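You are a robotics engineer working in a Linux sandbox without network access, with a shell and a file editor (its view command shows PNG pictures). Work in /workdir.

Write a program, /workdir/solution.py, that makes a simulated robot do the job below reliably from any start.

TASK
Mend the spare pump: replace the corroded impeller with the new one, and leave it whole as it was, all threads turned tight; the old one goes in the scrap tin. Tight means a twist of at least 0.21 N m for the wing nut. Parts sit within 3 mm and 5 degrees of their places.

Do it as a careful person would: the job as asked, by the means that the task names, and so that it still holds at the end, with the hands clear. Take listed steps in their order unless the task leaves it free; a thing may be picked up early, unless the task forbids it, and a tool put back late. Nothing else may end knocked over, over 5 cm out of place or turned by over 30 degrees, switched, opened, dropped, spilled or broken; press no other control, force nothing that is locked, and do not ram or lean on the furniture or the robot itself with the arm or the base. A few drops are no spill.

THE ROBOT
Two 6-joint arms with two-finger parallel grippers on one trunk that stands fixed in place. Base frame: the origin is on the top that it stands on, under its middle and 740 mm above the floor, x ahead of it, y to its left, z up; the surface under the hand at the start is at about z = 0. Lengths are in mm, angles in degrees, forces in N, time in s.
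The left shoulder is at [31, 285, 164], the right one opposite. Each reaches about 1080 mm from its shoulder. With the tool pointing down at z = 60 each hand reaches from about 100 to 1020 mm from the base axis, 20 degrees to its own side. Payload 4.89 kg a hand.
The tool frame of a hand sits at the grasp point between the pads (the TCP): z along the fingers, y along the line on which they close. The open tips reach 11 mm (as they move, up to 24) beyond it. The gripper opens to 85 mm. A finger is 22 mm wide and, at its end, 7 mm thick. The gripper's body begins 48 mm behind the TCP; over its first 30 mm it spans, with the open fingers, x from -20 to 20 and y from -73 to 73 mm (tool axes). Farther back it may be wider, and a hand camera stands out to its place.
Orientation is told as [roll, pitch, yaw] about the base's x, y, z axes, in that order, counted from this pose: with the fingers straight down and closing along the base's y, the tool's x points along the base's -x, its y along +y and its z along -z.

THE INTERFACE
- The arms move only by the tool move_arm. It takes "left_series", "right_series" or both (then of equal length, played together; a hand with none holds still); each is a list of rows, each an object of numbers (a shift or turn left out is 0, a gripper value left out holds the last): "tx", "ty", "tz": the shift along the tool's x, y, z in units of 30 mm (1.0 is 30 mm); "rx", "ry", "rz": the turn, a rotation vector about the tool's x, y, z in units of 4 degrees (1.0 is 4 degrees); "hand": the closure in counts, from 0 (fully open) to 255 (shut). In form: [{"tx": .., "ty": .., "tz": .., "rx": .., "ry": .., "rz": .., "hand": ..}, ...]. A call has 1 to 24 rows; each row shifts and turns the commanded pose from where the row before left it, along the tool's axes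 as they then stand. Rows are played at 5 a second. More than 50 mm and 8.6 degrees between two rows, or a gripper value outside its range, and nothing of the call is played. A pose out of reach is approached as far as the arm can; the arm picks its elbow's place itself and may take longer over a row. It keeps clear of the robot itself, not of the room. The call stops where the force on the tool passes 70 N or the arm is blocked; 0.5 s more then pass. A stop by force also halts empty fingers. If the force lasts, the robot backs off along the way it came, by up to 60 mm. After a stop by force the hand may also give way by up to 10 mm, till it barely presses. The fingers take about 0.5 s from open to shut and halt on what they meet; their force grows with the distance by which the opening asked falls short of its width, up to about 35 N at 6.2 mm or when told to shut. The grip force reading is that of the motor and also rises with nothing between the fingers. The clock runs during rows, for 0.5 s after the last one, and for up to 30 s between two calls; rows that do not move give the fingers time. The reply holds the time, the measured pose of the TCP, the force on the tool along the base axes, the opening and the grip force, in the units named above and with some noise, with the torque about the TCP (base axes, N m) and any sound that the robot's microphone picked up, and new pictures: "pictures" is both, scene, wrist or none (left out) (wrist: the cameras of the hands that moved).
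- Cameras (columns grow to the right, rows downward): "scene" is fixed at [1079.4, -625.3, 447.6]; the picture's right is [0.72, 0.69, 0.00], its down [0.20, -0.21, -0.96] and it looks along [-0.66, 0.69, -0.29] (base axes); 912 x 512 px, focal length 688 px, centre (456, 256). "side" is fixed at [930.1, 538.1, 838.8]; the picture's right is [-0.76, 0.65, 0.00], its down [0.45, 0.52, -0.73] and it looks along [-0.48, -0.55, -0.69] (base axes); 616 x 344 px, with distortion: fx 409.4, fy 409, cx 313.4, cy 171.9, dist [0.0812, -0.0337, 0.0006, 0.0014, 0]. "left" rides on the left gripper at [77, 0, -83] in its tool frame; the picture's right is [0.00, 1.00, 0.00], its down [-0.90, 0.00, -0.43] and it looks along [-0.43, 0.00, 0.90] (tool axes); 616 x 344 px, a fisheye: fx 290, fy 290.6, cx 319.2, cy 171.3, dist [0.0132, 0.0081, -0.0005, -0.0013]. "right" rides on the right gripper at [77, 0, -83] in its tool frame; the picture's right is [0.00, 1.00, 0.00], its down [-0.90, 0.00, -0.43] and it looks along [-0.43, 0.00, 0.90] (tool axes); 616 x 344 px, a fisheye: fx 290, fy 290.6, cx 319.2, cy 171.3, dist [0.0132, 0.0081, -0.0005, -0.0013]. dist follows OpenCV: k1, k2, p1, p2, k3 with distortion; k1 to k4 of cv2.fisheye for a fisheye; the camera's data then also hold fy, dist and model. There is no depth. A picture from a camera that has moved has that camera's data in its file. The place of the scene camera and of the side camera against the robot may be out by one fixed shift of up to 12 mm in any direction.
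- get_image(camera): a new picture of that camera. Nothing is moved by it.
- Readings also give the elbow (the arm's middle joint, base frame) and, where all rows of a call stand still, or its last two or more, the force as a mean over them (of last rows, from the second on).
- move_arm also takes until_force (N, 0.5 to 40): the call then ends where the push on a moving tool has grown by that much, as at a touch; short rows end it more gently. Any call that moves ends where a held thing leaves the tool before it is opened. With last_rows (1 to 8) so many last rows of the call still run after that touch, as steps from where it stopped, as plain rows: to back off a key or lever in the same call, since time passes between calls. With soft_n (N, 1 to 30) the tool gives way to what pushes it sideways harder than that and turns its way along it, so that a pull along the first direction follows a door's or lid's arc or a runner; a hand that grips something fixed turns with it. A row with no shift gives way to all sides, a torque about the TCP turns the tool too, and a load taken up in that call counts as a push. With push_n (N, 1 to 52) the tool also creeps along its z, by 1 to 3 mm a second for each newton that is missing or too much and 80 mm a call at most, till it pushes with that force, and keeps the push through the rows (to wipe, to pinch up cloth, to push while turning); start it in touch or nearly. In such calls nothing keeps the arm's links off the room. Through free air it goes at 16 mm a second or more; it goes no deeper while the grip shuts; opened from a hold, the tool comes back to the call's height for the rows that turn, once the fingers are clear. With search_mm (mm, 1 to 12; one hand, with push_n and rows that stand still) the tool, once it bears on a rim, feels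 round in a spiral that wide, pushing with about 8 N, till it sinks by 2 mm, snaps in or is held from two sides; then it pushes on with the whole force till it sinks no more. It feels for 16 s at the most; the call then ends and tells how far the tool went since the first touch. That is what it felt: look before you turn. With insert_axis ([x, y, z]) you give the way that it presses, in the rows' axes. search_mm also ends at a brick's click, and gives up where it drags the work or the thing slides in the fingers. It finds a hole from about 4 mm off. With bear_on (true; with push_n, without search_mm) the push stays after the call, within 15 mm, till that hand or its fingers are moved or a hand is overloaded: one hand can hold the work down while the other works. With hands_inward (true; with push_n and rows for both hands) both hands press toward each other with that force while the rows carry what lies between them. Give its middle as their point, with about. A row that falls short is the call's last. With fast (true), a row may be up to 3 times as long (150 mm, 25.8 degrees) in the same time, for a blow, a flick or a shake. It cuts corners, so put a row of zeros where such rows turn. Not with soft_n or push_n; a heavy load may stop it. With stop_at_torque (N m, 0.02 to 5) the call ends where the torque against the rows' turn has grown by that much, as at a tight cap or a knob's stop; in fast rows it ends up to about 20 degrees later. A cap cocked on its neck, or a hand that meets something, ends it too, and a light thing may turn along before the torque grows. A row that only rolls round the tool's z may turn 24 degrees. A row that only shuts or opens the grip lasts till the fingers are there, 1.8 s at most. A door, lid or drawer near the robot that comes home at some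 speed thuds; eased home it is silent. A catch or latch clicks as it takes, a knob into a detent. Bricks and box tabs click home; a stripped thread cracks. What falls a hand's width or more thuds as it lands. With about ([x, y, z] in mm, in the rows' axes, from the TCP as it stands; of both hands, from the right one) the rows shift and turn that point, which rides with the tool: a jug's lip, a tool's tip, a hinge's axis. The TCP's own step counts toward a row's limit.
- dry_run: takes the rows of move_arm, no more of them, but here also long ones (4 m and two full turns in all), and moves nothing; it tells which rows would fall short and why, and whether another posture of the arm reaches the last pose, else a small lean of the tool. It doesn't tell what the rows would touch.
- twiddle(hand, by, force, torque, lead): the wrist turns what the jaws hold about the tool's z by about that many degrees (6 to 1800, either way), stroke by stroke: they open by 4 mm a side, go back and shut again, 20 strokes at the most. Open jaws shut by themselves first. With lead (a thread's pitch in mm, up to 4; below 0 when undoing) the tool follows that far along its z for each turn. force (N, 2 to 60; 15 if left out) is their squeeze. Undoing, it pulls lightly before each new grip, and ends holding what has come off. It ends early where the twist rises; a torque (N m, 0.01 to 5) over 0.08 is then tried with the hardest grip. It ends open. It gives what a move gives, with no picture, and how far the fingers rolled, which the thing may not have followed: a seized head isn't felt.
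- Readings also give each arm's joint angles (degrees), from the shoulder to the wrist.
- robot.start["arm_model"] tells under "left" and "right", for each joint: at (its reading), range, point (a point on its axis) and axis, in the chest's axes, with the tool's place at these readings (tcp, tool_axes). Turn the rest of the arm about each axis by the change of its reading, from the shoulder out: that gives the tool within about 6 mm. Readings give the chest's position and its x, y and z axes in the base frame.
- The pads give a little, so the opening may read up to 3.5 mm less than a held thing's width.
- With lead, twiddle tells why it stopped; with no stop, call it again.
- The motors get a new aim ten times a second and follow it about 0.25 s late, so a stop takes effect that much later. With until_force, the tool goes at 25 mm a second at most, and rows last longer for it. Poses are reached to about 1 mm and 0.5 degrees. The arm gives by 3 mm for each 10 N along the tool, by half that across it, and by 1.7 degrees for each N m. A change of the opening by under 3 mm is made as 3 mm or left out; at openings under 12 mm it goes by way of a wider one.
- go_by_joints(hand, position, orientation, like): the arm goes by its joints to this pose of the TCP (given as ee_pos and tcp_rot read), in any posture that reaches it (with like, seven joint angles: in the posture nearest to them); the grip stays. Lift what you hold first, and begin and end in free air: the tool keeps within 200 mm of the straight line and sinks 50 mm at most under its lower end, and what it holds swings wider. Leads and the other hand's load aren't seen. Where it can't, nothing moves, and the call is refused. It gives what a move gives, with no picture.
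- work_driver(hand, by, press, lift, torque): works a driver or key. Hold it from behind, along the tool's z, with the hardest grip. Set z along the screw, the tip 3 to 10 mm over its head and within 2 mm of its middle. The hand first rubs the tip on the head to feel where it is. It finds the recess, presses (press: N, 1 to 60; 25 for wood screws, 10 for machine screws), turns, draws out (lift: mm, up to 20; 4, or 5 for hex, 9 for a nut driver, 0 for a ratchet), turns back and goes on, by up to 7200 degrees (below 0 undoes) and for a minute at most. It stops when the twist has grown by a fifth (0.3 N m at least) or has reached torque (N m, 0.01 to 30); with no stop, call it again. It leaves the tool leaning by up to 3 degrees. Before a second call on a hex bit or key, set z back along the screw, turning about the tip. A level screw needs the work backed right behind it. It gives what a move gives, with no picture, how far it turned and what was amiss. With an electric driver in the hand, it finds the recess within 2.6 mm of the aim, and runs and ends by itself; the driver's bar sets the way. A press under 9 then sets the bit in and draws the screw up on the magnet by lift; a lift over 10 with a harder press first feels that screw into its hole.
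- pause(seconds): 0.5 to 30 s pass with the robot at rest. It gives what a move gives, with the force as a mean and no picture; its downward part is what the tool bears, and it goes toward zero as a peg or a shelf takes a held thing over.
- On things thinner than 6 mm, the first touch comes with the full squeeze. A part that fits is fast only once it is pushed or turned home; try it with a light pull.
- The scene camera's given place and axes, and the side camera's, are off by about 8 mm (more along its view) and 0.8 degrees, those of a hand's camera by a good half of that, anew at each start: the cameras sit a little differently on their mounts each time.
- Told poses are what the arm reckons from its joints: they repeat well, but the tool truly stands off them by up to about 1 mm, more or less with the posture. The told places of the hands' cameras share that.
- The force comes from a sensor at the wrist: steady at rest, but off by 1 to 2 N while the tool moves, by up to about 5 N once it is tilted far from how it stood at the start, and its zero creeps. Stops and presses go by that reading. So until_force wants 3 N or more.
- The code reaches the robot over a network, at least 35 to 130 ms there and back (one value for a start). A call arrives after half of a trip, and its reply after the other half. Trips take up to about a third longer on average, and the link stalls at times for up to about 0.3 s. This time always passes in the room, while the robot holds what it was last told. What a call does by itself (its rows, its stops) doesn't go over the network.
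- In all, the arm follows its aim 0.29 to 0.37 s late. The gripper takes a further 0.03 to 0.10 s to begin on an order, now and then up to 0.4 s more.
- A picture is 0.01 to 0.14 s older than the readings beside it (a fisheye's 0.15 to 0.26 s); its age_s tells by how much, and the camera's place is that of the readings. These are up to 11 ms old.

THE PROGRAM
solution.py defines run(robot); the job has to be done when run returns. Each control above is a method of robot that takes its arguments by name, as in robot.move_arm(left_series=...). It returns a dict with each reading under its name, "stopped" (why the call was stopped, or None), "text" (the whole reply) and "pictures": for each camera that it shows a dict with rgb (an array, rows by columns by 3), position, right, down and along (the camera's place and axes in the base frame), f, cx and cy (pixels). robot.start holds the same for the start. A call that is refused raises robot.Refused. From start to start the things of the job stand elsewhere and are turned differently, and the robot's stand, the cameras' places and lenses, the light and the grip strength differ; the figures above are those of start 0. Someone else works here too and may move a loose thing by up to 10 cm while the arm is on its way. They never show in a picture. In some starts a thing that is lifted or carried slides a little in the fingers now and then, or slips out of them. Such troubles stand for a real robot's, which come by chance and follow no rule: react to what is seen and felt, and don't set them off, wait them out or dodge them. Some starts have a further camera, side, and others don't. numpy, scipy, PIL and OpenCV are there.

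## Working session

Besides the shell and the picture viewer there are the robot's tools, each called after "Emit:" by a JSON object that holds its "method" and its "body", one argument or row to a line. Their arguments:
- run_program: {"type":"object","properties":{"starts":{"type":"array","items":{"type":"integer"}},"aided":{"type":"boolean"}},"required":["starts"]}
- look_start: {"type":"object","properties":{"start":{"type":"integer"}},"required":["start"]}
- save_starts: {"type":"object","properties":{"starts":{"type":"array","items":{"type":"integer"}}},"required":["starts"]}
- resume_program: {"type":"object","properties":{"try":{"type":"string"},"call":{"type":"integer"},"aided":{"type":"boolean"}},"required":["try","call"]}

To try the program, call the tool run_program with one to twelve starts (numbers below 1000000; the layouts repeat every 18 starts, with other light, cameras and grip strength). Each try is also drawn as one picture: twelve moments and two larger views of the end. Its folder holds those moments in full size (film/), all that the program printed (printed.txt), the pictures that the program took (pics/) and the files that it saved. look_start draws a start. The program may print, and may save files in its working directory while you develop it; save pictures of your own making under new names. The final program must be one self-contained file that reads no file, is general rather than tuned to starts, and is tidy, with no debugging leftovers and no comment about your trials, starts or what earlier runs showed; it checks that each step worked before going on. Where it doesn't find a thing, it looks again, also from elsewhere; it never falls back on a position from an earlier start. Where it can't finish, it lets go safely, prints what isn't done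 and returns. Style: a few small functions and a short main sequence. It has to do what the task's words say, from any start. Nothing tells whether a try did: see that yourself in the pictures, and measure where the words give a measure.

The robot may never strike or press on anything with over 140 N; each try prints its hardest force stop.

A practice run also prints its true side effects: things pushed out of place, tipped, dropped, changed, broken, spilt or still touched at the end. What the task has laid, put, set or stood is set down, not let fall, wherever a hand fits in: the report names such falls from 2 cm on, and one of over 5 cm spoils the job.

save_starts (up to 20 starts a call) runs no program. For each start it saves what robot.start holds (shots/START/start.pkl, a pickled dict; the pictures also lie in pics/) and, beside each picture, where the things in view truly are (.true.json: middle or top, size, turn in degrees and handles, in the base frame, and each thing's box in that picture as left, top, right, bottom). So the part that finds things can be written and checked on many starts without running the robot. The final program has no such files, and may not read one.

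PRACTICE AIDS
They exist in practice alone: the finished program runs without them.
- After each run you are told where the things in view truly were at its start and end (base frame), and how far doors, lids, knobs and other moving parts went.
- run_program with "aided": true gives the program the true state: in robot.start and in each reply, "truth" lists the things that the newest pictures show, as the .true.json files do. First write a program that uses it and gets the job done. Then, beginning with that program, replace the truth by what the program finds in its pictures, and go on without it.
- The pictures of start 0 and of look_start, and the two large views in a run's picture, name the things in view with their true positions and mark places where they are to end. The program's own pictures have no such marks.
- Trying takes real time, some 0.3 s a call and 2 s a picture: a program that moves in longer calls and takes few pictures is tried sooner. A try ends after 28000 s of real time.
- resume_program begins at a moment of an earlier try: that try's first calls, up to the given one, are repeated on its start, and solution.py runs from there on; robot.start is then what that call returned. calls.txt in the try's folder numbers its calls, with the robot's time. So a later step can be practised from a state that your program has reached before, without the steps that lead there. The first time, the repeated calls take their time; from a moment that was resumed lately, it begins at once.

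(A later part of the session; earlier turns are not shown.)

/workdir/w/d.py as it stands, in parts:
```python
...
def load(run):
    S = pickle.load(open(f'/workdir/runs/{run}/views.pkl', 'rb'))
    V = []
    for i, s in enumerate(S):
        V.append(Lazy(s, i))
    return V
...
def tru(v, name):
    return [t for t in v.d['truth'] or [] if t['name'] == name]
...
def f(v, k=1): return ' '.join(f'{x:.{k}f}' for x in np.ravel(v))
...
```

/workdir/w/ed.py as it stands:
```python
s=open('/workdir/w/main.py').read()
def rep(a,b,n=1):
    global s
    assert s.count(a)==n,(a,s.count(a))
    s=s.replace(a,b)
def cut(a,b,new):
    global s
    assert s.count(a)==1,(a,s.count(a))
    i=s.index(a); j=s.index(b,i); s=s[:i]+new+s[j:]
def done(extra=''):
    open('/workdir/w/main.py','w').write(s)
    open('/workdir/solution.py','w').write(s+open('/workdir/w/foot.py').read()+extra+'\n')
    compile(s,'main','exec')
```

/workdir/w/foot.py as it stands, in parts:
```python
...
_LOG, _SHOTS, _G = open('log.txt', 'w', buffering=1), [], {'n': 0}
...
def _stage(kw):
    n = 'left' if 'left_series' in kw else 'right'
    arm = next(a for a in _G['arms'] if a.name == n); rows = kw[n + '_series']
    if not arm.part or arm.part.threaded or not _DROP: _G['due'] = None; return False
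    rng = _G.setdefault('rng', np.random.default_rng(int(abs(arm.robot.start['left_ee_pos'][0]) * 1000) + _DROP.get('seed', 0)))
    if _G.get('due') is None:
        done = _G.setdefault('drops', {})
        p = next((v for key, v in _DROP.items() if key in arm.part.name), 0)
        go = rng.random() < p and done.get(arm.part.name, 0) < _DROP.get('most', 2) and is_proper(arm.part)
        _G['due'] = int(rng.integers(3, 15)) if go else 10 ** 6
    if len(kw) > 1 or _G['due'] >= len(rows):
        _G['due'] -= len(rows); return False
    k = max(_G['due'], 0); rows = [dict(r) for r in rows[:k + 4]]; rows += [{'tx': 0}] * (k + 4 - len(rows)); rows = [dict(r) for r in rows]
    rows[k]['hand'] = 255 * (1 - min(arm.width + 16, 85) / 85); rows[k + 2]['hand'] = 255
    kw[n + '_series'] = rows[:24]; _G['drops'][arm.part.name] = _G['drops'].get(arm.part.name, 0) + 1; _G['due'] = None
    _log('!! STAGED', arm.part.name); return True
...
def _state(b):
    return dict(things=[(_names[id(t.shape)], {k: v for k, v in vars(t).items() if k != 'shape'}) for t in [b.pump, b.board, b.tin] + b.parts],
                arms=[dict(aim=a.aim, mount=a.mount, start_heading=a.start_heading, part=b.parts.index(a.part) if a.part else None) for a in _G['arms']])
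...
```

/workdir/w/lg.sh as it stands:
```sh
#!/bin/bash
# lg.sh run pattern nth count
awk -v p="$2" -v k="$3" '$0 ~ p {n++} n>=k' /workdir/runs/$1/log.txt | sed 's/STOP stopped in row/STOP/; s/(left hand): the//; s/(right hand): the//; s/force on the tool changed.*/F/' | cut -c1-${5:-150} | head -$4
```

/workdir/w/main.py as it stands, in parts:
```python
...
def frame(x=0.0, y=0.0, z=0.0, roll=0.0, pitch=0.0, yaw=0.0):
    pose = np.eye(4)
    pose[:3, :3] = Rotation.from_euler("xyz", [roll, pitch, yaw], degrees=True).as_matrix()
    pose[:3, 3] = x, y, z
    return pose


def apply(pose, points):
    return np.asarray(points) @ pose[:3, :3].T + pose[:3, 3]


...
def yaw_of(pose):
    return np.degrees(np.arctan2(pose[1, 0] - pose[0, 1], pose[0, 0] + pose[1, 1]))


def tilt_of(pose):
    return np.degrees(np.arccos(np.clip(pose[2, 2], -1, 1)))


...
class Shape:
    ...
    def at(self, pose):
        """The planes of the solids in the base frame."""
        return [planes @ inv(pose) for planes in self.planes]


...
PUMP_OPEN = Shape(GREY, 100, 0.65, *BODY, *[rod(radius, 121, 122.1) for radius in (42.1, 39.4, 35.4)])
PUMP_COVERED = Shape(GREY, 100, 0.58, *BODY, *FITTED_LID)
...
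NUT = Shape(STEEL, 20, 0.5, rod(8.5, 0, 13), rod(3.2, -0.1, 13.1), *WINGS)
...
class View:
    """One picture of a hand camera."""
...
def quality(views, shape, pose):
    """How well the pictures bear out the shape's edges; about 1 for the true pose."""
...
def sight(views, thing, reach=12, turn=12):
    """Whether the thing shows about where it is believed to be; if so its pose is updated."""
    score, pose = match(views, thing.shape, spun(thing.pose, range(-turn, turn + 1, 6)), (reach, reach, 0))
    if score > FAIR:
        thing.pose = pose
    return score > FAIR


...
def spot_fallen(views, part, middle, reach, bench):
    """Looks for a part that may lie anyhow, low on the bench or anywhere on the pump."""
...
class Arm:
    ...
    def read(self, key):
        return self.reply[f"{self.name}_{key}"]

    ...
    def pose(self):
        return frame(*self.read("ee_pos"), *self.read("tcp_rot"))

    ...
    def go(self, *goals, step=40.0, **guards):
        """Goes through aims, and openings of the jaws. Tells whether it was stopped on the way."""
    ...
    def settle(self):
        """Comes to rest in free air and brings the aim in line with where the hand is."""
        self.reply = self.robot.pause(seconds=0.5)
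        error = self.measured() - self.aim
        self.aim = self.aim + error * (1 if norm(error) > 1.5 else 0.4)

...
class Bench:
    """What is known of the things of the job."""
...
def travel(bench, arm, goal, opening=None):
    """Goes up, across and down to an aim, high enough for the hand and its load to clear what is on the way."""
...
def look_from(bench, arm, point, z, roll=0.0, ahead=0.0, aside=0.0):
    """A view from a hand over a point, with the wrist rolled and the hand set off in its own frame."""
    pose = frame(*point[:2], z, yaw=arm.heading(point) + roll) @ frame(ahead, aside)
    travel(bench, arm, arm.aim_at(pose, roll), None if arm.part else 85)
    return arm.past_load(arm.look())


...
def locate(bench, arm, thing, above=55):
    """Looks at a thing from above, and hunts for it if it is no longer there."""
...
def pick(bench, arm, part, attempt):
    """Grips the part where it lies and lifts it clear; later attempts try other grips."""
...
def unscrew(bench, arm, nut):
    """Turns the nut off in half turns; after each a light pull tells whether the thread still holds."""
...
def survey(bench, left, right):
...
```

```bash
cd /workdir; cat > w/hs.py <<'E'
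import sys,glob; sys.path.insert(0,'/workdir/w')
from d import *
TN={'wing nut':'wing nut','cover':'pump cover','shaft retainer':'shaft retainer','corroded impeller':'corroded impeller','new impeller':'new impeller','pump':'pump motor','scrap tin':'scrap tin'}
def hunts(pat):
    for d in sorted(glob.glob(f'/workdir/runs/{pat}/hunts.pkl')):
        run=d.split('/')[-2]; V=load(run)
        for h in pickle.load(open(d,'rb')):
            h['run'],h['V']=run,V[h['first']:h.get('end')]
            st=pickle.loads(h['state']); b=Bench()
            for t,(sh,vs) in zip([b.pump,b.board,b.tin]+b.parts,st['things']):
                t.shape=getattr(M,sh); vars(t).update({k:v for k,v in vs.items() if k in('pose','held','threaded')})
            h['bench']=b; h['thing']=([b.pump,b.board,b.tin]+b.parts)[h['no']]
            ts=[t for v in h['V'][:4] for t in tru(v,TN[h['name']])] or [t for v in h['V'] for t in tru(v,TN[h['name']])]
            if h['name']=='wing nut':
                o=[n for n in b.nuts if n is not h['thing']][0]
                ts=[t for t in ts if norm(np.array(t['centre'])-apply(o.pose,NUT.middle))>8]
            h['truth']=ts[0] if ts else None
            yield h
if __name__=='__main__':
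    for h in hunts(sys.argv[1]):
        t=h['truth']; mid=apply(h['pose'],h['thing'].shape.middle)
        print(h['run'],h['first'],len(h['V']),h['name'],'last',f(h['thing'].pose[:3,3],0),'| true',t and (f(t['centre'],0),t['yaw'],t['tilt']),'| got',f(mid,0),f'y{yaw_of(h["pose"]):.0f} t{tilt_of(h["pose"]):.0f}', '| pump',f(h['bench'].pump.pose[:2,3],0))
E
python3 w/hs.py '020_*'
```

```text
020_start0 20 4 wing nut last 413 190 47 | true ('400 269 20', -144.0, 0) | got 401 268 19 y37 t1 | pump 494 7
020_start0 33 4 shaft retainer last 375 244 78 | true ('354 283 17', 57.0, 0) | got 355 283 18 y72 t7 | pump 493 7
020_start0 38 4 shaft retainer last 354 283 11 | true ('354 283 17', 57.0, 0) | got 354 284 17 y71 t21 | pump 494 6
020_start3 28 4 shaft retainer last 483 -62 168 | true ('483 -62 141', 41.0, 0) | got 482 -62 142 y23 t2 | pump 482 -62
020_start3 33 4 shaft retainer last 455 169 169 | true ('465 106 8', 41.0, 0) | got 464 106 8 y-37 t2 | pump 482 -62
020_start3 46 4 new impeller last 453 239 170 | true ('447 285 19', 158.0, 0) | got 446 285 3 y122 t179 | pump 483 -62
020_start3 51 4 new impeller last 447 285 13 | true ('447 285 19', 158.0, 0) | got 446 285 3 y44 t179 | pump 481 -61
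020_start3 56 4 new impeller last 446 285 13 | true ('447 285 19', 158.0, 0) | got 446 285 3 y76 t179 | pump 480 -61
020_start3 61 4 new impeller last 447 285 13 | true ('447 285 19', 158.0, 0) | got 446 285 3 y26 t179 | pump 480 -62
020_start3 66 4 new impeller last 447 285 13 | true ('447 285 19', 158.0, 0) | got 446 285 3 y18 t178 | pump 480 -62
020_start3 71 4 new impeller last 447 285 13 | true ('447 285 19', 158.0, 0) | got 446 285 3 y54 t179 | pump 481 -61
020_start3 76 4 new impeller last 447 285 13 | true ('447 285 19', 158.0, 0) | got 446 285 3 y-44 t179 | pump 480 -62
020_start3 81 4 new impeller last 447 285 13 | true ('447 285 19', 158.0, 0) | got 446 285 3 y-74 t179 | pump 480 -62
020_start3 86 4 new impeller last 447 285 13 | true ('447 285 19', 158.0, 0) | got 446 285 3 y-66 t179 | pump 481 -62
020_start3 91 4 new impeller last 447 285 13 | true ('447 285 19', 158.0, 0) | got 446 285 3 y-63 t179 | pump 480 -62
020_start3 96 4 new impeller last 447 285 13 | true ('447 285 19', 158.0, 0) | got 446 285 20 y7 t0 | pump 481 -61
020_start4 24 4 cover last 462 189 169 | true ('484 119 25', 34.0, 11) | got 483 120 24 y35 t11 | pump 510 -31
020_start4 49 4 cover last 432 331 170 | true ('429 332 25', 36.0, 0) | got 429 332 25 y36 t1 | pump 510 -31
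020_start5 28 4 shaft retainer last 415 23 168 | true ('414 24 141', 78.0, 0) | got 414 23 142 y112 t1 | pump 414 24
020_start5 37 4 corroded impeller last 474 -146 151 | true ('448 -109 10', -35.0, 180) | got 449 -109 8 y-14 t179 | pump 415 24
020_start5 42 4 corroded impeller last 450 -108 18 | true ('448 -109 10', -35.0, 180) | got 449 -109 8 y-165 t179 | pump 415 24
020_start5 49 4 corroded impeller last 485 -236 4 | true ('472 -220 14', -150.0, 180) | got 473 -220 12 y132 t179 | pump 415 24
020_start5 59 4 shaft retainer last 358 241 170 | true ('348 288 17', 65.0, 0) | got 348 288 19 y167 t3 | pump 414 24
020_start5 68 8 cover last 444 87 166 | true ('624 87 16', 96.0, 180) | got 624 87 43 y96 t1 | pump 414 24
020_start5 77 4 cover last 624 87 27 | true ('624 87 16', 96.0, 180) | got 624 87 16 y109 t180 | pump 415 24
020_start6 16 4 wing nut last 466 140 47 | true ('426 199 20', -77.0, 0) | got 426 200 19 y103 t1 | pump 558 -17
020_start6 33 4 shaft retainer last 531 64 169 | true ('558 -17 141', 115.0, 0) | got 558 -17 141 y112 t2 | pump 558 -16
020_start6 42 4 corroded impeller last 560 -17 147 | true ('558 -17 122', 107.0, 0) | got 559 -17 108 y-29 t180 | pump 559 -17
020_start7 28 4 shaft retainer last 474 229 109 | true ('474 234 23', 79.0, 0) | got 474 233 23 y127 t1 | pump 480 -18
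020_start7 44 4 shaft retainer last 472 298 9 | true ('447 379 17', 78.0, 0) | got 446 379 17 y-168 t2 | pump 480 -18
020_start7 49 4 shaft retainer last 468 130 170 | true ('462 195 23', 56.0, 0) | got 462 195 23 y140 t2 | pump 481 -19
020_start7 58 4 cover last 494 196 170 | true ('494 195 25', 81.0, 0) | got 494 195 25 y81 t0 | pump 481 -18
020_start7 63 4 cover last 485 51 170 | true ('490 125 25', 81.0, 1) | got 490 125 -1 y-135 t179 | pump 481 -18
020_start8 24 4 cover last 515 213 78 | true ('516 249 25', 70.0, 0) | got 516 250 25 y70 t0 | pump 503 -26
020_start8 33 4 shaft retainer last 494 12 170 | true ('503 -26 141', 66.0, 0) | got 503 -25 142 y32 t2 | pump 503 -25
020_start8 38 4 shaft retainer last 436 257 109 | true ('439 247 17', 74.0, 0) | got 439 248 18 y-9 t3 | pump 503 -25
020_start8 47 4 corroded impeller last 529 -97 170 | true ('503 -27 122', 65.0, 0) | got 503 -26 124 y36 t1 | pump 503 -25
020_start8 52 4 corroded impeller last 503 -26 126 | true ('502 -26 122', 65.0, 0) | got 502 -25 107 y54 t179 | pump 503 -25
020_start9 28 4 shaft retainer last 482 160 170 | true ('454 102 8', 118.0, 180) | got 454 102 9 y-170 t1 | pump 468 -21
020_start9 33 4 shaft retainer last 454 103 35 | true ('454 102 8', 124.0, 180) | got 454 102 10 y103 t1 | pump 469 -21
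020_start9 42 4 corroded impeller last 469 -21 149 | true ('467 -21 122', 129.0, 0) | got 468 -21 107 y37 t180 | pump 468 -21
```

```bash
cd /workdir; w/lg.sh 020_start0 STAGED 2 60 200; echo; w/lg.sh 020_start3 STAGED 3 50 200
```

```text
#132 299s l 13 p 400.5 258.6 73.3 r -0.1 0.0 49.4 F 0.2 0.4 0.4 T -0.01 w 0.0 STOP STAGED: the held thing left the tool heard: thud
<< lower Mishap: the wing nut slipped out
>> hunt left wing nut
#133 303s l 15 p 433.8 154.2 229.9 r -0.1 -0.1 120.6 F 0.2 0.3 -0.6 T -0.01 w 85.1 
#135 LOOK 20 433.8 154.2 229.9 motor 493 7 71 y49 t0 | impeller 387 359 19 y80 t0 | cover 493 7 138 y49 t0 | nut 345 251 20 y-133 t0 | nut 400 269 20 y-144 t0
#136 308s l 15 p 378.5 169.7 229.8 r 0.1 -0.2 30.5 F 0.8 0.3 -0.4 T 0.0 w 85.1 
#138 LOOK 21 378.5 169.7 229.7 motor 493 7 71 y49 t0 | impeller 387 359 19 y80 t0 | cover 493 7 138 y49 t0 | nut 345 251 20 y-133 t0 | nut 400 269 20 y-144 t0
#139 313s l 15 p 393.4 224.3 230.1 r -0.1 0.0 -59.7 F 0.6 0.0 0.0 T -0.02 w 85.1 
#141 LOOK 22 393.4 224.2 230.1 motor 493 7 71 y49 t0 | impeller 387 359 19 y80 t0 | cover 493 7 138 y49 t0 | nut 345 251 20 y-133 t0 | nut 400 269 20 y-144 t0
#142 318s l 15 p 447.2 210.1 229.9 r -0.2 -0.2 -149.5 F -0.1 0.3 0.0 T -0.02 w 85.1 
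#144 LOOK 23 447.2 210.1 229.9 motor 493 7 71 y49 t0 | impeller 387 359 19 y80 t0 | cover 493 7 138 y49 t0 | nut 345 251 20 y-133 t0 | nut 400 269 20 y-144 t0
   match PUMP_COVERED [20, 21, 22, 23] q 0.94 [493.8 6.1 0.0 y49.4 t0.0] 2.5s
   match NUT [20, 21, 22, 23] q 0.22 [469.3 341.4 44.6 y168.7 t67.0] 0.8s
   match NUT [20, 21, 22, 23] q 1.00 [401.0 268.6 8.2 y-143.2 t1.3] 2.1s
   match NUT [20, 21, 22, 23] q 0.50 [364.7 340.7 4.0 y157.2 t64.9] 2.3s
   match NUT [20, 21, 22, 23] q 0.52 [404.0 331.0 10.9 y2.2 t57.7] 2.0s
   match NUT [20, 21, 22, 23] q 0.52 [380.8 313.2 30.2 y165.5 t56.3] 2.0s
   match NUT [20, 21, 22, 23] q 0.51 [490.9 68.1 141.3 y176.1 t49.6] 4.0s
   match NUT [20, 21, 22, 23] q 0.51 [424.9 334.1 36.2 y14.0 t71.5] 3.0s
   match NUT [20, 21, 22, 23] q 0.72 [278.9 50.5 17.2 y-116.4 t140.3] 1.9s
   hunted [401.0 268.6 8.2 y36.8 t1.3]
>> pick left wing nut
#145 350s l 24 p 404.1 265.8 230.2 r 1.0 0.3 29.1 F 0.4 -0.4 0.0 T -0.02 w 85.1 
#146 353s l 7 p 401.9 267.6 67.1 r 1.1 0.2 36.8 F 0.3 -0.2 0.0 T -0.01 w 46.4 
#148 LOOK 24 402.0 267.6 67.3 impeller 387 359 19 y80 t0 | nut 345 251 20 y-133 t0 | nut 400 269 20 y-144 t0 | spreader 415 188 -288 y90 t0
   match NUT [24] q 1.15 [400.2 268.8 8.2 y35.6 t1.3] 0.1s
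#149 355s l 1 p 401.3 268.2 58.8 r 1.6 0.3 35.7 F 0.5 0.4 -0.1 T 0.0 w 46.4 
#150 356s l 5 p 401.1 268.6 34.8 r 1.6 0.3 35.8 F 0.2 0.1 0.4 T 0.0 w 46.4 
#151 358s l 1 p 401.1 268.5 35.0 r 1.5 0.3 35.8 F 0.6 0.2 0.8 T -0.01 w 16.7 
#152 359s l 4 p 401.0 268.6 46.8 r 1.5 0.2 35.8 F 0.2 0.1 -0.7 T -0.02 w 16.7 
#153 360s l 2 p 401.6 267.8 71.2 r 1.5 0.2 35.8 F 0.5 -0.2 -1.1 T -0.03 w 16.7 
   held [-0.4 -0.0 -26.8 y-0.2 t0.2]
>> lower left
#154 361s l 1 p 401.0 258.3 74.2 r 0.0 0.0 35.8 F 0.5 0.4 -0.1 T -0.01 w 16.7 
#155 364s l 13 p 400.8 258.1 34.9 r 0.1 0.1 35.8 F 0.0 0.3 0.5 T -0.03 w 16.7 STOP 12  F
#156 365s l 1 p 400.8 258.1 34.9 r 0.1 0.1 35.8 F 0.0 0.5 0.4 T -0.04 w 36.7 
#157 366s l 1 p 400.4 258.1 66.7 r 0.0 0.0 35.8 F 0.0 0.2 -0.5 T -0.01 w 36.7 
#159 LOOK 25 400.4 258.1 67.0 impeller 387 359 19 y80 t0 | nut 345 251 20 y-133 t0 | nut 400 258 20 y-144 t0 | spreader 415 188 -288 y90 t0
   match NUT [25] q 1.11 [400.2 257.3 9.0 y36.2 t0.0] 0.7s
#160 372s l 15 p 506.8 -1.6 208.6 r 0.1 -0.1 -30.9 F 0.0 -0.1 -0.2 T -0.01 w 85.1 
#162 LOOK 26 506.8 -1.6 208.6 motor 493 7 71 y49 t0 | cover 493 7 138 y49 t0
   match PUMP_COVERED [26] q 1.18 [493.4 6.6 0.0 y49.5 t0.0] 1.1s
>> move left cover
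#163 374s l 2 p 506.2 -0.8 209.4 r 0.1 -0.1 -30.9 F -0.2 -0.1 -0.4 T -0.02 w 85.1 
#165 LOOK 27 506.2 -0.8 209.4 motor 493 7 71 y49 t0 | cover 493 7 138 y49 t0
   match COVER [27] q 1.00 [493.4 6.6 122.0 y49.6 t0.0] 0.8s
>> pick left cover
#166 378s l 5 p 493.3 6.1 189.8 r 0.1 0.0 -40.6 F 0.3 -0.2 0.4 T -0.02 w 60.5 
#168 LOOK 28 493.2 6.2 190.1 motor 493 7 71 y49 t0 | cover 493 7 138 y49 t0
   match COVER [28] q 1.00 [493.4 6.6 122.0 y49.5 t0.0] 0.1s
#169 380s l 1 p 493.1 6.1 181.6 r 0.1 0.0 -40.6 F 0.1 0.1 0.7 T -0.03 w 60.5 
#170 382s l 5 p 493.6 6.3 157.8 r 0.1 0.0 -40.6 F 0.3 0.3 0.6 T -0.02 w 60.5 
#171 383s l 1 p 493.4 6.3 158.0 r 0.1 0.0 -40.6 F 0.0 0.8 0.4 T 0.03 w 38.0 
#172 385s l 3 p 493.0 6.5 170.3 r 0.1 0.0 -40.6 F 0.1 0.3 -2.7 T -0.03 w 38.0 
#173 386s l 2 p 493.3 6.2 194.0 r 0.1 -0.1 -40.6 F 0.0 0.3 -2.9 T -0.03 w 38.0 
   held [-0.2 -0.0 -36.0 y90.1 t0.1]
>> lower left
#174 389s l 12 p 504.4 275.6 83.4 r 0.0 0.1 -40.6 F 0.4 -0.1 -2.1 T 0.0 w 38.0 
#175 392s l 13 p 504.4 275.7 45.1 r -0.1 0.1 -40.6 F 0.0 -0.4 -2.8 T -0.01 w 38.0 STOP 12  F
#176 393s l 1 p 504.5 275.7 45.1 r -0.1 0.1 -40.6 F -0.3 -0.3 -0.6 T 0.0 w 58.3 

!! STAGED shaft retainer
#192 404s l 9 p 446.8 238.6 197.1 r -0.1 0.3 -37.0 F -0.3 0.1 0.0 T 0.0 w 0.0 STOP STAGED: the held thing left the tool heard: thud
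<< lower Mishap: the shaft retainer slipped out
>> hunt left shaft retainer
#193 410s l 23 p 475.4 133.7 230.1 r -0.1 0.0 119.2 F -0.2 -0.1 -0.8 T -0.01 w 85.1 
#195 LOOK 33 475.4 133.7 230.1 motor 483 -62 71 y45 t0 | impeller 449 285 19 y149 t0 | cover 534 185 25 y45 t0 | retainer 465 106 8 y41 t0 | nut 434 161 20 y-136 t0 | nut 434 221 20 y-131 t0 | impelle
#196 415s l 15 p 420.9 149.3 229.6 r 0.2 -0.1 29.3 F 0.1 0.7 -0.4 T -0.01 w 85.1 
#198 LOOK 34 421.0 149.3 229.6 motor 483 -62 71 y45 t0 | impeller 449 285 19 y149 t0 | cover 534 185 25 y45 t0 | retainer 465 106 8 y41 t0 | nut 434 161 20 y-136 t0 | nut 434 221 20 y-131 t0 | impelle
#199 420s l 15 p 436.1 204.0 230.2 r 0.0 0.0 -60.8 F -0.4 0.1 -0.6 T -0.01 w 85.1 
#201 LOOK 35 436.1 204.0 230.1 motor 483 -62 71 y45 t0 | impeller 449 285 19 y149 t0 | cover 534 185 25 y45 t0 | retainer 465 106 8 y41 t0 | nut 434 161 20 y-136 t0 | nut 434 221 20 y-131 t0 | impelle
#202 425s l 15 p 489.8 188.6 230.4 r -0.1 -0.1 -150.9 F -0.3 0.1 -0.4 T -0.02 w 85.1 
#204 LOOK 36 489.8 188.7 230.4 motor 483 -62 71 y45 t0 | impeller 449 285 19 y149 t0 | cover 534 185 25 y45 t0 | retainer 465 106 8 y41 t0 | nut 434 161 20 y-136 t0 | nut 434 221 20 y-131 t0 | impelle
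   match PUMP_OPEN [33, 34, 35, 36] q 0.94 [481.8 -61.7 0.0 y44.6 t0.0] 1.8s
   match RETAINER [33, 34, 35, 36] q 1.26 [464.0 105.6 0.5 y-37.3 t2.4] 1.7s
   match RETAINER [33, 34, 35, 36] q 0.41 [403.8 296.3 0.8 y112.8 t82.1] 1.1s
   match RETAINER [33, 34, 35, 36] q 0.38 [483.4 290.3 5.0 y-119.5 t65.6] 1.1s
   hunted [464.0 105.6 0.5 y-37.3 t2.4]
>> pick left shaft retainer
#205 440s l 20 p 463.0 109.0 60.5 r -0.5 -2.0 -52.2 F 0.4 0.3 0.3 T -0.02 w 34.7 
#207 LOOK 37 463.0 109.0 60.8 cover 534 185 25 y45 t0 | retainer 465 106 8 y41 t0 | nut 434 161 20 y-136 t0
   match RETAINER [37] q 0.98 [464.5 105.6 0.5 y-37.2 t2.4] 0.1s
#208 442s l 1 p 463.4 107.4 52.6 r -0.5 -2.0 -52.1 F 0.4 0.1 -0.1 T -0.03 w 34.7 
#209 444s l 5 p 464.2 106.9 28.5 r -0.5 -2.0 -52.2 F 0.7 -0.5 -0.2 T -0.02 w 34.7 
#210 445s l 1 p 464.1 107.0 28.4 r -0.3 -2.5 -52.2 F -0.3 -0.5 -0.1 T 0.0 w 16.8 
#211 446s l 3 p 463.4 107.5 40.7 r -0.3 -2.5 -52.2 F -0.2 0.1 -0.4 T -0.04 w 16.8 
#212 447s l 2 p 463.4 108.6 65.0 r -0.4 -2.2 -52.2 F -0.3 -0.1 -0.4 T -0.02 w 16.8 
   held [0.1 -0.0 -27.9 y15.0 t0.3]
>> lower left
#213 451s l 15 p 433.2 350.9 76.2 r 0.1 0.0 -52.3 F 0.0 0.3 -0.6 T 0.01 w 16.8 
#214 454s l 13 p 433.1 350.9 37.8 r 0.1 0.0 -52.3 F 0.6 0.4 1.3 T 0.0 w 16.8 STOP 12  F
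#215 455s l 1 p 433.1 350.9 37.8 r 0.1 0.0 -52.3 F 0.4 0.2 -0.1 T 0.0 w 36.7 
#216 456s l 1 p 432.6 350.3 69.1 r 0.1 0.0 -52.3 F -0.2 -0.1 -0.1 T -0.01 w 36.7 
#218 LOOK 38 432.7 350.1 69.2 impeller 449 285 19 y149 t0 | retainer 434 351 17 y41 t0
   match RETAINER [38] q 0.95 [433.0 350.6 9.0 y-44.3 t0.0] 1.0s
#219 461s l 16 p 253.5 180.3 580.0 r 0.0 -0.3 -25.9 F 0.5 0.4 -0.6 T -0.01 w 36.7 
#220 465s r 18 p 496.7 -55.6 208.5 r -0.2 0.2 26.5 F -0.6 -0.4 0.7 T 0.01 w 85.1 
#222 LOOK 39 496.7 -55.6 208.8 motor 483 -62 71 y45 t0 | impeller 483 -62 122 y45 t0
   match PUMP_OPEN [39] q 1.17 [483.0 -61.9 0.0 y44.8 t0.0] 2.0s
>> move right corroded impeller
#223 468s r 2 p 496.7 -55.6 208.7 r -0.2 0.1 26.0 F -0.8 -0.3 1.0 T 0.01 w 85.1 
#225 LOOK 40 496.7 -55.6 208.7 motor 483 -62 71 y45 t0 | impeller 483 -62 122 y45 t0
   match OLD_IMPELLER [40] q 1.12 [483.5 -61.5 112.0 y50.2 t0.0] 1.4s
>> pick right corroded impeller
#226 472s r 4 p 483.1 -61.6 174.9 r 0.1 0.0 20.1 F 0.1 -0.6 0.7 T 0.02 w 41.7 
#228 LOOK 41 483.3 -61.5 175.2 motor 483 -62 71 y45 t0 | impeller 483 -62 122 y45 t0
   match OLD_IMPELLER [41] q 0.94 [483.1 -61.8 112.0 y50.2 t0.0] 0.5s
#229 474s r 1 p 483.5 -61.5 167.7 r 0.1 -0.1 20.1 F -0.1 0.1 0.1 T 0.02 w 41.7 
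#230 476s r 5 p 483.6 -61.5 143.6 r 0.1 -0.1 20.1 F -0.5 0.0 0.3 T 0.02 w 41.7 
#231 477s r 1 p 483.6 -61.5 143.7 r 0.2 -0.1 20.1 F 0.4 0.0 0.5 T 0.01 w 22.4 
#232 478s r 3 p 483.1 -61.8 155.0 r 0.1 -0.1 20.1 F -0.6 0.2 -1.1 T 0.01 w 22.4 
```

```bash
cd /workdir/w; cat > trial1.py <<'E'
def _trial(robot):
    bench, left, right = Bench(), Arm(robot, "left"), Arm(robot, "right")
    survey(bench, left, right)
    rng = np.random.default_rng(int(abs(robot.start['left_ee_pos'][0]) * 1000) + 5)
    def drop(bench, arm, part):
        c = bench.pump.pose[:2, 3]; b = bench.board.pose[:2, 3] - c
        a = np.arctan2(b[1], b[0]) + rng.uniform(-0.5, 0.9); r = rng.uniform(*{20: (40, 68), 17: (30, 60), 60: (25, 75), 80: (20, 90)}[part.shape.size])
        p = c + r * np.array([np.cos(a), np.sin(a)])
        travel(bench, arm, np.r_[p, 170 + part.height, arm.aim[3:]])
        arm.part = None; part.pose = arm.pose @ part.held; arm.go(arm.width + 20); arm.settle(); arm.settle()
        _G.setdefault('hunts', []).append(dict(first=len(_SHOTS), name=part.name, no=([bench.pump, bench.board, bench.tin] + bench.parts).index(part), state=_pk.dumps(_state(bench))))
        for roll in (135, 45, -45, -135): look_from(bench, arm, part.pose[:3, 3], 230, roll, -40)
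        _G['hunts'][-1].update(end=len(_SHOTS), pose=part.pose)
        nm = {'cover': 'pump cover'}.get(part.name, part.name)
        ts = [t for s in _SHOTS[-4:] for t in s['truth'] if t['name'] == nm]
        if part.shape is NUT:
            o = [n for n in bench.nuts if n is not part][0]; ts = [t for t in ts if norm(np.array(t['centre']) - apply(o.pose, NUT.middle)) > 8]
        if ts: part.pose = frame(*ts[0]['centre']) @ frame(*-part.shape.middle)
    for part, remains in zip(bench.parts[:5], [PUMP_COVERED] * 2 + [PUMP_OPEN] * 3):
        try:
            bench.pump.shape, part.pose = remains, bench.pump.pose @ part.home
            if part.threaded: unscrew(bench, left, part)
            else: pick(bench, left, part, 0)
            drop(bench, left, part)
        except (Mishap, GiveUp) as e: print(e); left.part = None
    try:
        locate(bench, left, bench.new); pick(bench, left, bench.new, 0); drop(bench, left, bench.new)
    except (Mishap, GiveUp) as e: print(e)
E
python3 -c "
from ed import *
done(open('trial1.py').read())"
```

```text
(no output)
```

Emit:
{"method": "run_program", "body": {
  "starts": [10,12,13,14,16,17,0,4],
  "aided": true
}}

```text
start 10: the program ran to its end; ended at 491 s after 246 calls; force stops 0; side effects: none; picture: runs/021_start10/film.png
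truly, at the start (base frame, mm): pump motor middle [522.0, -44.0, 71.0], turned 115.0 degrees; new impeller middle [419.0, 296.0, 19.0], turned -118.0 degrees; pump cover middle [522.0, -44.0, 138.0], turned 115.0 degrees; wing nut middle [497.0, 11.0, 139.0], turned 115.0 degrees; wing nut middle [547.0, -98.0, 139.0], turned 115.0 degrees; spare scrap top [555.0, -245.0, 4.0], turned 87.0 degrees; pump board middle [577.0, 233.0, 5.0], turned 97.0 degrees; scrap tin middle [555.0, -245.0, 16.0], turned 87.0 degrees; spare pump leaflet middle [269.0, -10.0, 133.0], turned 94.0 degrees
truly, at the end (base frame, mm): pump motor middle [521.0, -44.0, 71.0], turned 115.0 degrees; new impeller middle [590.0, 68.0, 10.0], turned 45.0 degrees; pump cover middle [606.0, 140.0, 25.0], turned -152.0 degrees; shaft retainer middle [387.0, 277.0, 8.0], turned -73.0 degrees; wing nut middle [493.0, 53.0, 8.0], turned 49.0 degrees; wing nut middle [481.0, 63.0, 8.0], turned -73.0 degrees; corroded impeller middle [544.0, 45.0, 18.0], turned -156.0 degrees; spare scrap top [555.0, -245.0, 4.0], turned 87.0 degrees; pump board middle [577.0, 233.0, 5.0], turned 97.0 degrees; spare pump leaflet middle [269.0, -10.0, 133.0], turned 94.0 degrees; scrap tin middle [555.0, -245.0, 16.0], turned 87.0 degrees

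start 12: the program ran to its end; ended at 396 s after 185 calls; force stops 0; side effects: none; picture: runs/021_start12/film.png
truly, at the start (base frame, mm): pump motor middle [526.0, -95.0, 71.0], turned 81.0 degrees; new impeller middle [493.0, 320.0, 19.0], turned 108.0 degrees; pump cover middle [526.0, -95.0, 138.0], turned 81.0 degrees; wing nut middle [535.0, -36.0, 139.0], turned 81.0 degrees; wing nut middle [517.0, -154.0, 139.0], turned 81.0 degrees; spare scrap top [485.0, -326.0, 4.0], turned 84.0 degrees; scrap tin middle [485.0, -326.0, 16.0], turned 84.0 degrees; pump board middle [528.0, 199.0, 5.0], turned 101.0 degrees
truly, at the end (base frame, mm): pump motor middle [526.0, -95.0, 71.0], turned 81.0 degrees; new impeller middle [564.0, 68.0, 19.0], turned 95.0 degrees; pump cover middle [526.0, -94.0, 138.0], turned 81.0 degrees; wing nut middle [537.0, -49.0, 139.0], turned -134.0 degrees; wing nut middle [512.0, 23.0, 8.0], turned -159.0 degrees; spare scrap top [485.0, -326.0, 4.0], turned 84.0 degrees; pump board middle [528.0, 199.0, 5.0], turned 101.0 degrees; scrap tin middle [485.0, -326.0, 16.0], turned 84.0 degrees; spare pump leaflet middle [212.0, -107.0, 133.0], turned 89.0 degrees
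the fingers met something over the cover
the shaft retainer is not where it was
the corroded impeller is not where it was

start 13: the program ran to its end; ended at 381 s after 185 calls; force stops 0; side effects: none; picture: runs/021_start13/film.png
truly, at the start (base frame, mm): pump motor middle [526.0, -82.0, 71.0], turned 77.0 degrees; new impeller middle [566.0, 185.0, 19.0], turned 109.0 degrees; pump cover middle [527.0, -82.0, 138.0], turned 77.0 degrees; wing nut middle [540.0, -24.0, 139.0], turned 77.0 degrees; wing nut middle [513.0, -141.0, 139.0], turned 77.0 degrees; spare scrap top [610.0, -326.0, 4.0], turned 110.0 degrees; spare pump leaflet middle [268.0, 23.0, 133.0], turned 79.0 degrees; scrap tin middle [610.0, -326.0, 16.0], turned 110.0 degrees
truly, at the end (base frame, mm): pump motor middle [526.0, -82.0, 71.0], turned 77.0 degrees; new impeller middle [640.0, 273.0, 19.0], turned 120.0 degrees; pump cover middle [527.0, -82.0, 138.0], turned 77.0 degrees; wing nut middle [622.0, -21.0, 8.0], turned -122.0 degrees; wing nut middle [536.0, 8.0, 8.0], turned -30.0 degrees; spare scrap top [610.0, -326.0, 4.0], turned 110.0 degrees; spare pump leaflet middle [268.0, 23.0, 133.0], turned 79.0 degrees; scrap tin middle [610.0, -326.0, 16.0], turned 110.0 degrees; pump board middle [586.0, 276.0, 5.0], turned 93.0 degrees
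the fingers met something over the cover
the shaft retainer is not where it was
the corroded impeller is not where it was

start 14: the program ran to its end; ended at 452 s after 227 calls; force stops 0; side effects: spare worn on the floor; spare worn was dropped, not set down; picture: runs/021_start14/film.png
truly, at the start (base frame, mm): pump motor middle [549.0, -7.0, 71.0], turned 142.0 degrees; new impeller middle [538.0, 214.0, 19.0], turned -150.0 degrees; pump cover middle [549.0, -7.0, 138.0], turned 142.0 degrees; wing nut middle [501.0, 30.0, 139.0], turned 142.0 degrees; wing nut middle [596.0, -44.0, 139.0], turned 142.0 degrees; spare scrap top [490.0, -240.0, 4.0], turned 54.0 degrees; pump board middle [522.0, 292.0, 5.0], turned 93.0 degrees; scrap tin middle [490.0, -240.0, 16.0], turned 54.0 degrees
truly, at the end (base frame, mm): pump motor middle [548.0, -7.0, 71.0], turned 142.0 degrees; new impeller middle [538.0, 214.0, 19.0], turned -150.0 degrees; pump cover middle [501.0, 174.0, 25.0], turned -31.0 degrees; shaft retainer middle [605.0, 140.0, 8.0], turned 108.0 degrees; wing nut middle [475.0, 71.0, 8.0], turned 20.0 degrees; wing nut middle [519.0, 121.0, 8.0], turned -55.0 degrees; corroded impeller middle [1237.0, 497.0, -720.0], turned 126.0 degrees; spare scrap top [490.0, -240.0, 4.0], turned 54.0 degrees; pump board middle [522.0, 292.0, 5.0], turned 93.0 degrees; spare pump leaflet middle [217.0, -94.0, 133.0], turned 98.0 degrees
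the fingers met something over the new impeller

start 16: the program ran to its end; ended at 483 s after 246 calls; force stops 0; side effects: spare worn was dropped, not set down; picture: runs/021_start16/film.png
truly, at the start (base frame, mm): pump motor middle [457.0, -47.0, 71.0], turned 83.0 degrees; new impeller middle [583.0, 181.0, 19.0], turned -117.0 degrees; pump cover middle [458.0, -47.0, 138.0], turned 83.0 degrees; wing nut middle [465.0, 13.0, 139.0], turned 83.0 degrees; wing nut middle [450.0, -106.0, 139.0], turned 83.0 degrees; spare scrap top [463.0, -250.0, 4.0], turned 55.0 degrees; scrap tin middle [463.0, -250.0, 16.0], turned 55.0 degrees; pump board middle [529.0, 241.0, 5.0], turned 99.0 degrees; spare pump leaflet middle [207.0, 35.0, 133.0], turned 93.0 degrees
truly, at the end (base frame, mm): pump motor middle [457.0, -46.0, 71.0], turned 83.0 degrees; new impeller middle [522.0, 74.0, 23.0], turned 29.0 degrees; pump cover middle [582.0, 51.0, 18.0], turned 138.0 degrees; shaft retainer middle [400.0, 51.0, 8.0], turned 47.0 degrees; wing nut middle [590.0, 2.0, 8.0], turned -130.0 degrees; wing nut middle [542.0, 69.0, 11.0], turned 101.0 degrees; corroded impeller middle [475.0, 47.0, 10.0], turned -28.0 degrees; spare scrap top [463.0, -250.0, 4.0], turned 55.0 degrees; pump board middle [529.0, 241.0, 5.0], turned 99.0 degrees; spare pump leaflet middle [207.0, 35.0, 133.0], turned 93.0 degrees; scrap tin middle [463.0, -250.0, 16.0], turned 55.0 degrees

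start 17: the program ran to its end; ended at 494 s after 244 calls; force stops 0; side effects: none; picture: runs/021_start17/film.png
truly, at the start (base frame, mm): pump motor middle [424.0, 37.0, 71.0], turned 103.0 degrees; new impeller middle [123.0, 150.0, 19.0], turned -57.0 degrees; pump cover middle [424.0, 37.0, 138.0], turned 103.0 degrees; wing nut middle [411.0, 95.0, 139.0], turned 103.0 degrees; wing nut middle [438.0, -21.0, 139.0], turned 103.0 degrees; spare scrap top [581.0, -169.0, 4.0], turned 169.0 degrees; scrap tin middle [581.0, -169.0, 16.0], turned 169.0 degrees; spare pump leaflet middle [163.0, -219.0, 133.0], turned 134.0 degrees
truly, at the end (base frame, mm): pump motor middle [425.0, 37.0, 71.0], turned 103.0 degrees; new impeller middle [278.0, 152.0, 19.0], turned -104.0 degrees; pump cover middle [304.0, 13.0, 16.0], turned 22.0 degrees; shaft retainer middle [379.0, 75.0, 136.0], turned 64.0 degrees; wing nut middle [356.0, 141.0, 8.0], turned -70.0 degrees; wing nut middle [337.0, 16.0, 8.0], turned 76.0 degrees; corroded impeller middle [396.0, 63.0, 132.0], turned 103.0 degrees; spare scrap top [581.0, -169.0, 4.0], turned 169.0 degrees; pump board middle [194.0, 213.0, 5.0], turned 136.0 degrees; scrap tin middle [581.0, -169.0, 16.0], turned 169.0 degrees; spare pump leaflet middle [163.0, -219.0, 133.0], turned 134.0 degrees

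start 0: the program ran to its end; ended at 469 s after 246 calls; force stops 0; side effects: none; picture: runs/021_start0/film.png
truly, at the start (base frame, mm): pump motor middle [492.0, 8.0, 71.0], turned 50.0 degrees; new impeller middle [387.0, 359.0, 19.0], turned 80.0 degrees; pump cover middle [493.0, 7.0, 138.0], turned 50.0 degrees; wing nut middle [531.0, 53.0, 139.0], turned 50.0 degrees; wing nut middle [454.0, -38.0, 139.0], turned 50.0 degrees; spare scrap top [437.0, -239.0, 4.0], turned 106.0 degrees; pump board middle [461.0, 365.0, 5.0], turned 91.0 degrees; scrap tin middle [437.0, -239.0, 16.0], turned 106.0 degrees
truly, at the end (base frame, mm): pump motor middle [493.0, 7.0, 71.0], turned 49.0 degrees; new impeller middle [475.0, 28.0, 152.0], turned 86.0 degrees; pump cover middle [352.0, 147.0, 16.0], turned 26.0 degrees; shaft retainer middle [333.0, 76.0, 8.0], turned 71.0 degrees; wing nut middle [527.0, 131.0, 8.0], turned -33.0 degrees; wing nut middle [551.0, 89.0, 8.0], turned -47.0 degrees; corroded impeller middle [464.0, 37.0, 132.0], turned 42.0 degrees; spare scrap top [437.0, -239.0, 4.0], turned 106.0 degrees; spare pump leaflet middle [191.0, -73.0, 133.0], turned 97.0 degrees; scrap tin middle [437.0, -239.0, 16.0], turned 106.0 degrees; pump board middle [461.0, 365.0, 5.0], turned 91.0 degrees

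start 4: the program ran to its end; ended at 520 s after 257 calls; force stops 0; side effects: none; picture: runs/021_start4/film.png
truly, at the start (base frame, mm): pump motor middle [511.0, -32.0, 71.0], turned 57.0 degrees; new impeller middle [509.0, 189.0, 19.0], turned 40.0 degrees; pump cover middle [511.0, -32.0, 138.0], turned 57.0 degrees; wing nut middle [544.0, 19.0, 139.0], turned 57.0 degrees; wing nut middle [478.0, -82.0, 139.0], turned 57.0 degrees; spare scrap top [564.0, -277.0, 4.0], turned 108.0 degrees; pump board middle [522.0, 269.0, 5.0], turned 83.0 degrees; scrap tin middle [564.0, -277.0, 16.0], turned 108.0 degrees
truly, at the end (base frame, mm): pump motor middle [511.0, -32.0, 71.0], turned 57.0 degrees; new impeller middle [355.0, 51.0, 14.0], turned 94.0 degrees; pump cover middle [369.0, 130.0, 23.0], turned 54.0 degrees; shaft retainer middle [506.0, 371.0, 17.0], turned -70.0 degrees; wing nut middle [414.0, -107.0, 8.0], turned 48.0 degrees; wing nut middle [528.0, 64.0, 8.0], turned 168.0 degrees; corroded impeller middle [504.0, 8.0, 132.0], turned 63.0 degrees; spare scrap top [564.0, -277.0, 4.0], turned 108.0 degrees; pump board middle [522.0, 269.0, 5.0], turned 83.0 degrees; spare pump leaflet middle [209.0, 45.0, 133.0], turned 81.0 degrees; scrap tin middle [564.0, -277.0, 16.0], turned 108.0 degrees
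```

```bash
cd /workdir; python3 w/hs.py '021_*' | sed 's/| got.*| pump/| pump/'
```

```text
021_start0 14 4 wing nut last 498 55 169 | true ('527 130 8', -33.0, 90) | pump 493 7
021_start0 19 4 wing nut last 515 58 170 | true ('551 89 8', -47.0, 90) | pump 493 7
021_start0 24 4 cover last 443 56 170 | true ('352 147 16', 26.0, 0) | pump 493 7
021_start0 29 4 shaft retainer last 468 33 170 | true ('467 34 130', 54.0, 0) | pump 493 7
021_start0 34 4 corroded impeller last 476 24 170 | true ('464 37 132', 42.0, 0) | pump 493 7
021_start0 40 4 new impeller last 474 30 170 | true ('475 28 152', 86.0, 0) | pump 493 7
021_start10 14 4 wing nut last 528 5 170 | true ('497 43 8', 48.0, 90) | pump 522 -44
021_start10 19 4 wing nut last 518 17 169 | true ('502 52 8', 59.0, 90) | pump 522 -44
021_start10 24 4 cover last 523 39 170 | true ('606 140 25', -152.0, 180) | pump 522 -44
021_start10 29 4 shaft retainer last 496 0 170 | true ('502 -53 127', -177.0, 94) | pump 522 -44
021_start10 34 4 corroded impeller last 546 -6 169 | true ('546 -6 132', 114.0, 0) | pump 522 -44
021_start10 40 4 new impeller last 551 12 170 | true ('590 68 10', 45.0, 180) | pump 522 -44
021_start12 14 4 wing nut last 530 -46 169 | true ('531 -46 139', -122.0, 1) | pump 526 -96
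021_start12 19 4 wing nut last 523 -47 170 | true ('498 9 13', 165.0, 52) | pump 526 -96
021_start12 28 4 new impeller last 523 -64 170 | true ('564 68 19', 95.0, 180) | pump 526 -96
021_start13 14 4 wing nut last 545 -40 170 | true ('545 -39 139', -105.0, 0) | pump 526 -83
021_start13 19 4 wing nut last 518 -43 169 | true ('518 -42 139', -109.0, 0) | pump 526 -83
021_start13 28 4 new impeller last 537 -34 170 | true ('640 273 19', 120.0, 0) | pump 526 -83
021_start14 14 4 wing nut last 511 25 169 | true ('513 24 139', -42.0, 0) | pump 549 -7
021_start14 19 4 wing nut last 538 37 169 | true ('537 37 139', 159.0, 0) | pump 549 -7
021_start14 24 4 cover last 515 48 166 | true ('501 174 25', -31.0, 180) | pump 549 -7
021_start14 29 4 shaft retainer last 508 33 170 | true ('605 140 8', 108.0, 180) | pump 549 -7
021_start14 34 4 corroded impeller last 574 56 170 | true ('1237 497 -720', 126.0, 138) | pump 549 -7
021_start16 14 4 wing nut last 495 3 169 | true ('592 -4 8', -122.0, 123) | pump 458 -47
021_start16 19 4 wing nut last 482 -14 170 | true ('482 -14 139', -100.0, 0) | pump 458 -47
021_start16 24 4 cover last 501 6 170 | true ('579 41 16', 163.0, 180) | pump 458 -47
021_start16 29 4 shaft retainer last 475 -14 170 | true ('475 -13 130', 88.0, 0) | pump 458 -47
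021_start16 34 4 corroded impeller last 467 26 170 | true ('478 46 10', -22.0, 180) | pump 458 -47
021_start16 40 4 new impeller last 488 10 170 | true ('522 74 23', 29.0, 170) | pump 458 -47
021_start17 14 4 wing nut last 364 61 170 | true ('356 141 8', -70.0, 90) | pump 425 38
021_start17 19 4 wing nut last 381 51 169 | true ('323 26 8', 63.0, 90) | pump 425 38
021_start17 24 4 cover last 391 54 170 | true ('304 26 16', 33.0, 180) | pump 425 38
021_start17 29 4 shaft retainer last 396 51 170 | true ('407 45 127', 73.0, 95) | pump 425 38
021_start17 34 4 corroded impeller last 397 64 169 | true ('396 63 132', 103.0, 0) | pump 425 38
021_start17 40 4 new impeller last 358 70 170 | true ('278 152 19', -104.0, 0) | pump 425 38
021_start4 14 4 wing nut last 478 21 169 | true ('414 -107 8', 48.0, 90) | pump 511 -31
021_start4 19 4 wing nut last 529 34 170 | true ('528 64 8', 168.0, 90) | pump 511 -31
021_start4 24 4 cover last 480 30 170 | true ('370 130 23', 57.0, 7) | pump 511 -31
021_start4 29 4 shaft retainer last 491 -7 169 | true ('495 -13 127', 40.0, 90) | pump 511 -31
021_start4 34 4 corroded impeller last 507 -5 170 | true ('504 8 132', 64.0, 0) | pump 511 -31
021_start4 39 4 new impeller last 508 190 9 | true ('608 181 19', 46.0, 0) | pump 511 -31
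021_start4 44 4 new impeller last 492 2 170 | true ('355 51 14', 94.0, 6) | pump 510 -32
```

```bash
cd /workdir/w; python3 - <<'E'
import pickle
from d import *
# make a hunts.pkl for 019_start114
st=pickle.load(open('/workdir/runs/019_start114/state152.pkl','rb'))
st['things'][0]=('PUMP_OPEN',st['things'][0][1])
pickle.dump([dict(first=a,end=a+4,name='cover',no=5,state=pickle.dumps(st),pose=np.eye(4)) for a in (24,28,32)],open('/workdir/runs/019_start114/hunts.pkl','wb'))
E
cat > ev.py <<'E'
import sys,time,importlib; sys.path.insert(0,'/workdir/w')
from hs import *
from multiprocessing import Pool
def cases(names):
    seen=set()
    for pat in ('019_start114','02[0-9]_*'):
        for h in hunts(pat):
            t=h['truth']
            if not t or t['centre'][2]<0 or not isinstance(h['thing'],Part): continue
            key=(h['run'],h['name'],tuple(np.round(np.array(t['centre'])/4)),h['first'] if '114' in h['run'] else 0)
            if key in seen or not any(n in h['name'] for n in names): continue
            seen.add(key); yield h
def prep(h):
    V=[]
    for v in h['V'][:4]:
        w=View(v.d['pic'],v.d['hand'],v.d['width'],v.d['mount']); w.no=v.no; w.d=v.d; V.append(w)
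    mid=np.mean([v.d['hand'][:3,3] for v in V],0)
    return V,mid
def one(i):
    h=C[i]; V,mid=prep(h); t=h['truth']; part=h['thing']; t0=time.time(); reach=150 if mid[2]<260 else 280
    ok=X.find(V,part,mid,reach,h['bench'])
    e=norm(apply(part.pose,part.shape.middle)-t['centre']); dt=tilt_of(part.pose)-t['tilt']
    far=abs(np.array(t['centre'])-mid)[:2].max()>reach
    good=ok and e<3.5 and abs(dt)<8
    return good,f"{'ok ' if good else 'far' if far and not ok else 'MISS' if not ok else 'WRONG'} {i} {h['run']} {h['first']} {h['name']} true {f(t['centre'],0)} y{t['yaw']:.0f} t{t['tilt']} | e {e:.1f} y{yaw_of(part.pose):.0f} t{tilt_of(part.pose):.0f} q {quality(V,part.shape,part.pose):.2f} {time.time()-t0:.0f}s {getattr(X,'note','')}"
if __name__=='__main__':
    X=importlib.import_module(sys.argv[1]); C=list(cases(sys.argv[2].split(',')))
    idx=[int(a) for a in sys.argv[3:]] or range(len(C)); cv2.setNumThreads(1)
    with Pool(2) as p:
        R=[]
        for g,l in p.imap(one,idx): print(l,flush=True); R.append(g)
    print(sum(R),'of',len(R))
E
cat > x0.py <<'E'
from main import *
def find(views,part,middle,reach,bench):
    sight(views, bench.pump)
    for view in views:
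        view.screens += bench.pump.shape.at(bench.pump.pose @ frame(z=-12))[1:3]
    return spot_fallen(views, part, middle, reach, bench)
E
OMP_NUM_THREADS=1 python3 ev.py x0 nut,cover,retainer,impeller | grep -v "^ok"
```

```text
Still running in the background as job /tmp/bash_jobs.1000/920c338944b3 (pid 6354).
```

```bash
cat /tmp/bash_jobs.1000/920c338944b3/stdout; ps aux | grep ev.py | head; free -m
```

```text
agent     6508  0.0  0.0   4320  2624 ?        S    08:20   0:00 grep ev.py
               total        used        free      shared  buff/cache   available
Mem:            3984         849        2756          13         610        3134
Swap:              0           0           0
```

```bash
cat /tmp/bash_jobs.1000/920c338944b3/stdout; ps aux | grep ev.py | head -4
```

```text
agent     6630  0.0  0.0   4320  2624 ?        S    08:25   0:00 grep ev.py
```

```bash
kill -- -$(cat /tmp/bash_jobs.1000/920c338944b3/pid); cd /workdir/w; cat > prof.py <<'E'
from ev import *
import cProfile,pstats
C=list(cases(['nut'])); h=C[2]; V,mid=prep(h); part=h['thing']
import x0
cProfile.run('x0.find(V,part,mid,150,h["bench"])','/tmp/p'); pstats.Stats('/tmp/p').sort_stats('tottime').print_stats(12)
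E
OMP_NUM_THREADS=1 python3 prof.py | cut -c1-150 | tail -22
```

```text
Sun Dec 27 08:26:52 2026    /tmp/p

         4115449 function calls (4114386 primitive calls) in 30.735 seconds

   Ordered by: internal time
   List reduced from 290 to 12 due to restriction <12>

   ncalls  tottime  percall  cumtime  percall filename:lineno(function)
    41068    5.044    0.000   11.690    0.000 /workdir/w/main.py:190(project)
   179078    4.289    0.000    4.289    0.000 {method 'reduce' of 'numpy.ufunc' objects}
    53984    4.137    0.000    6.189    0.000 /workdir/w/main.py:79(blocked)
    88854    2.297    0.000    2.317    0.000 /workdir/w/main.py:46(apply)
       17    2.130    0.125   22.717    1.336 /workdir/w/main.py:281(sweep)
    58919    1.961    0.000    2.787    0.000 /workdir/w/main.py:39(frame)
    11297    1.655    0.000    1.655    0.000 {remap}
     6608    1.263    0.000   11.457    0.002 /workdir/w/main.py:210(edges)
    19824    0.422    0.000    0.701    0.000 /workdir/w/main.py:213(<genexpr>)
    47744    0.344    0.000    2.602    0.000 /workdir/w/main.py:186(camera)
```

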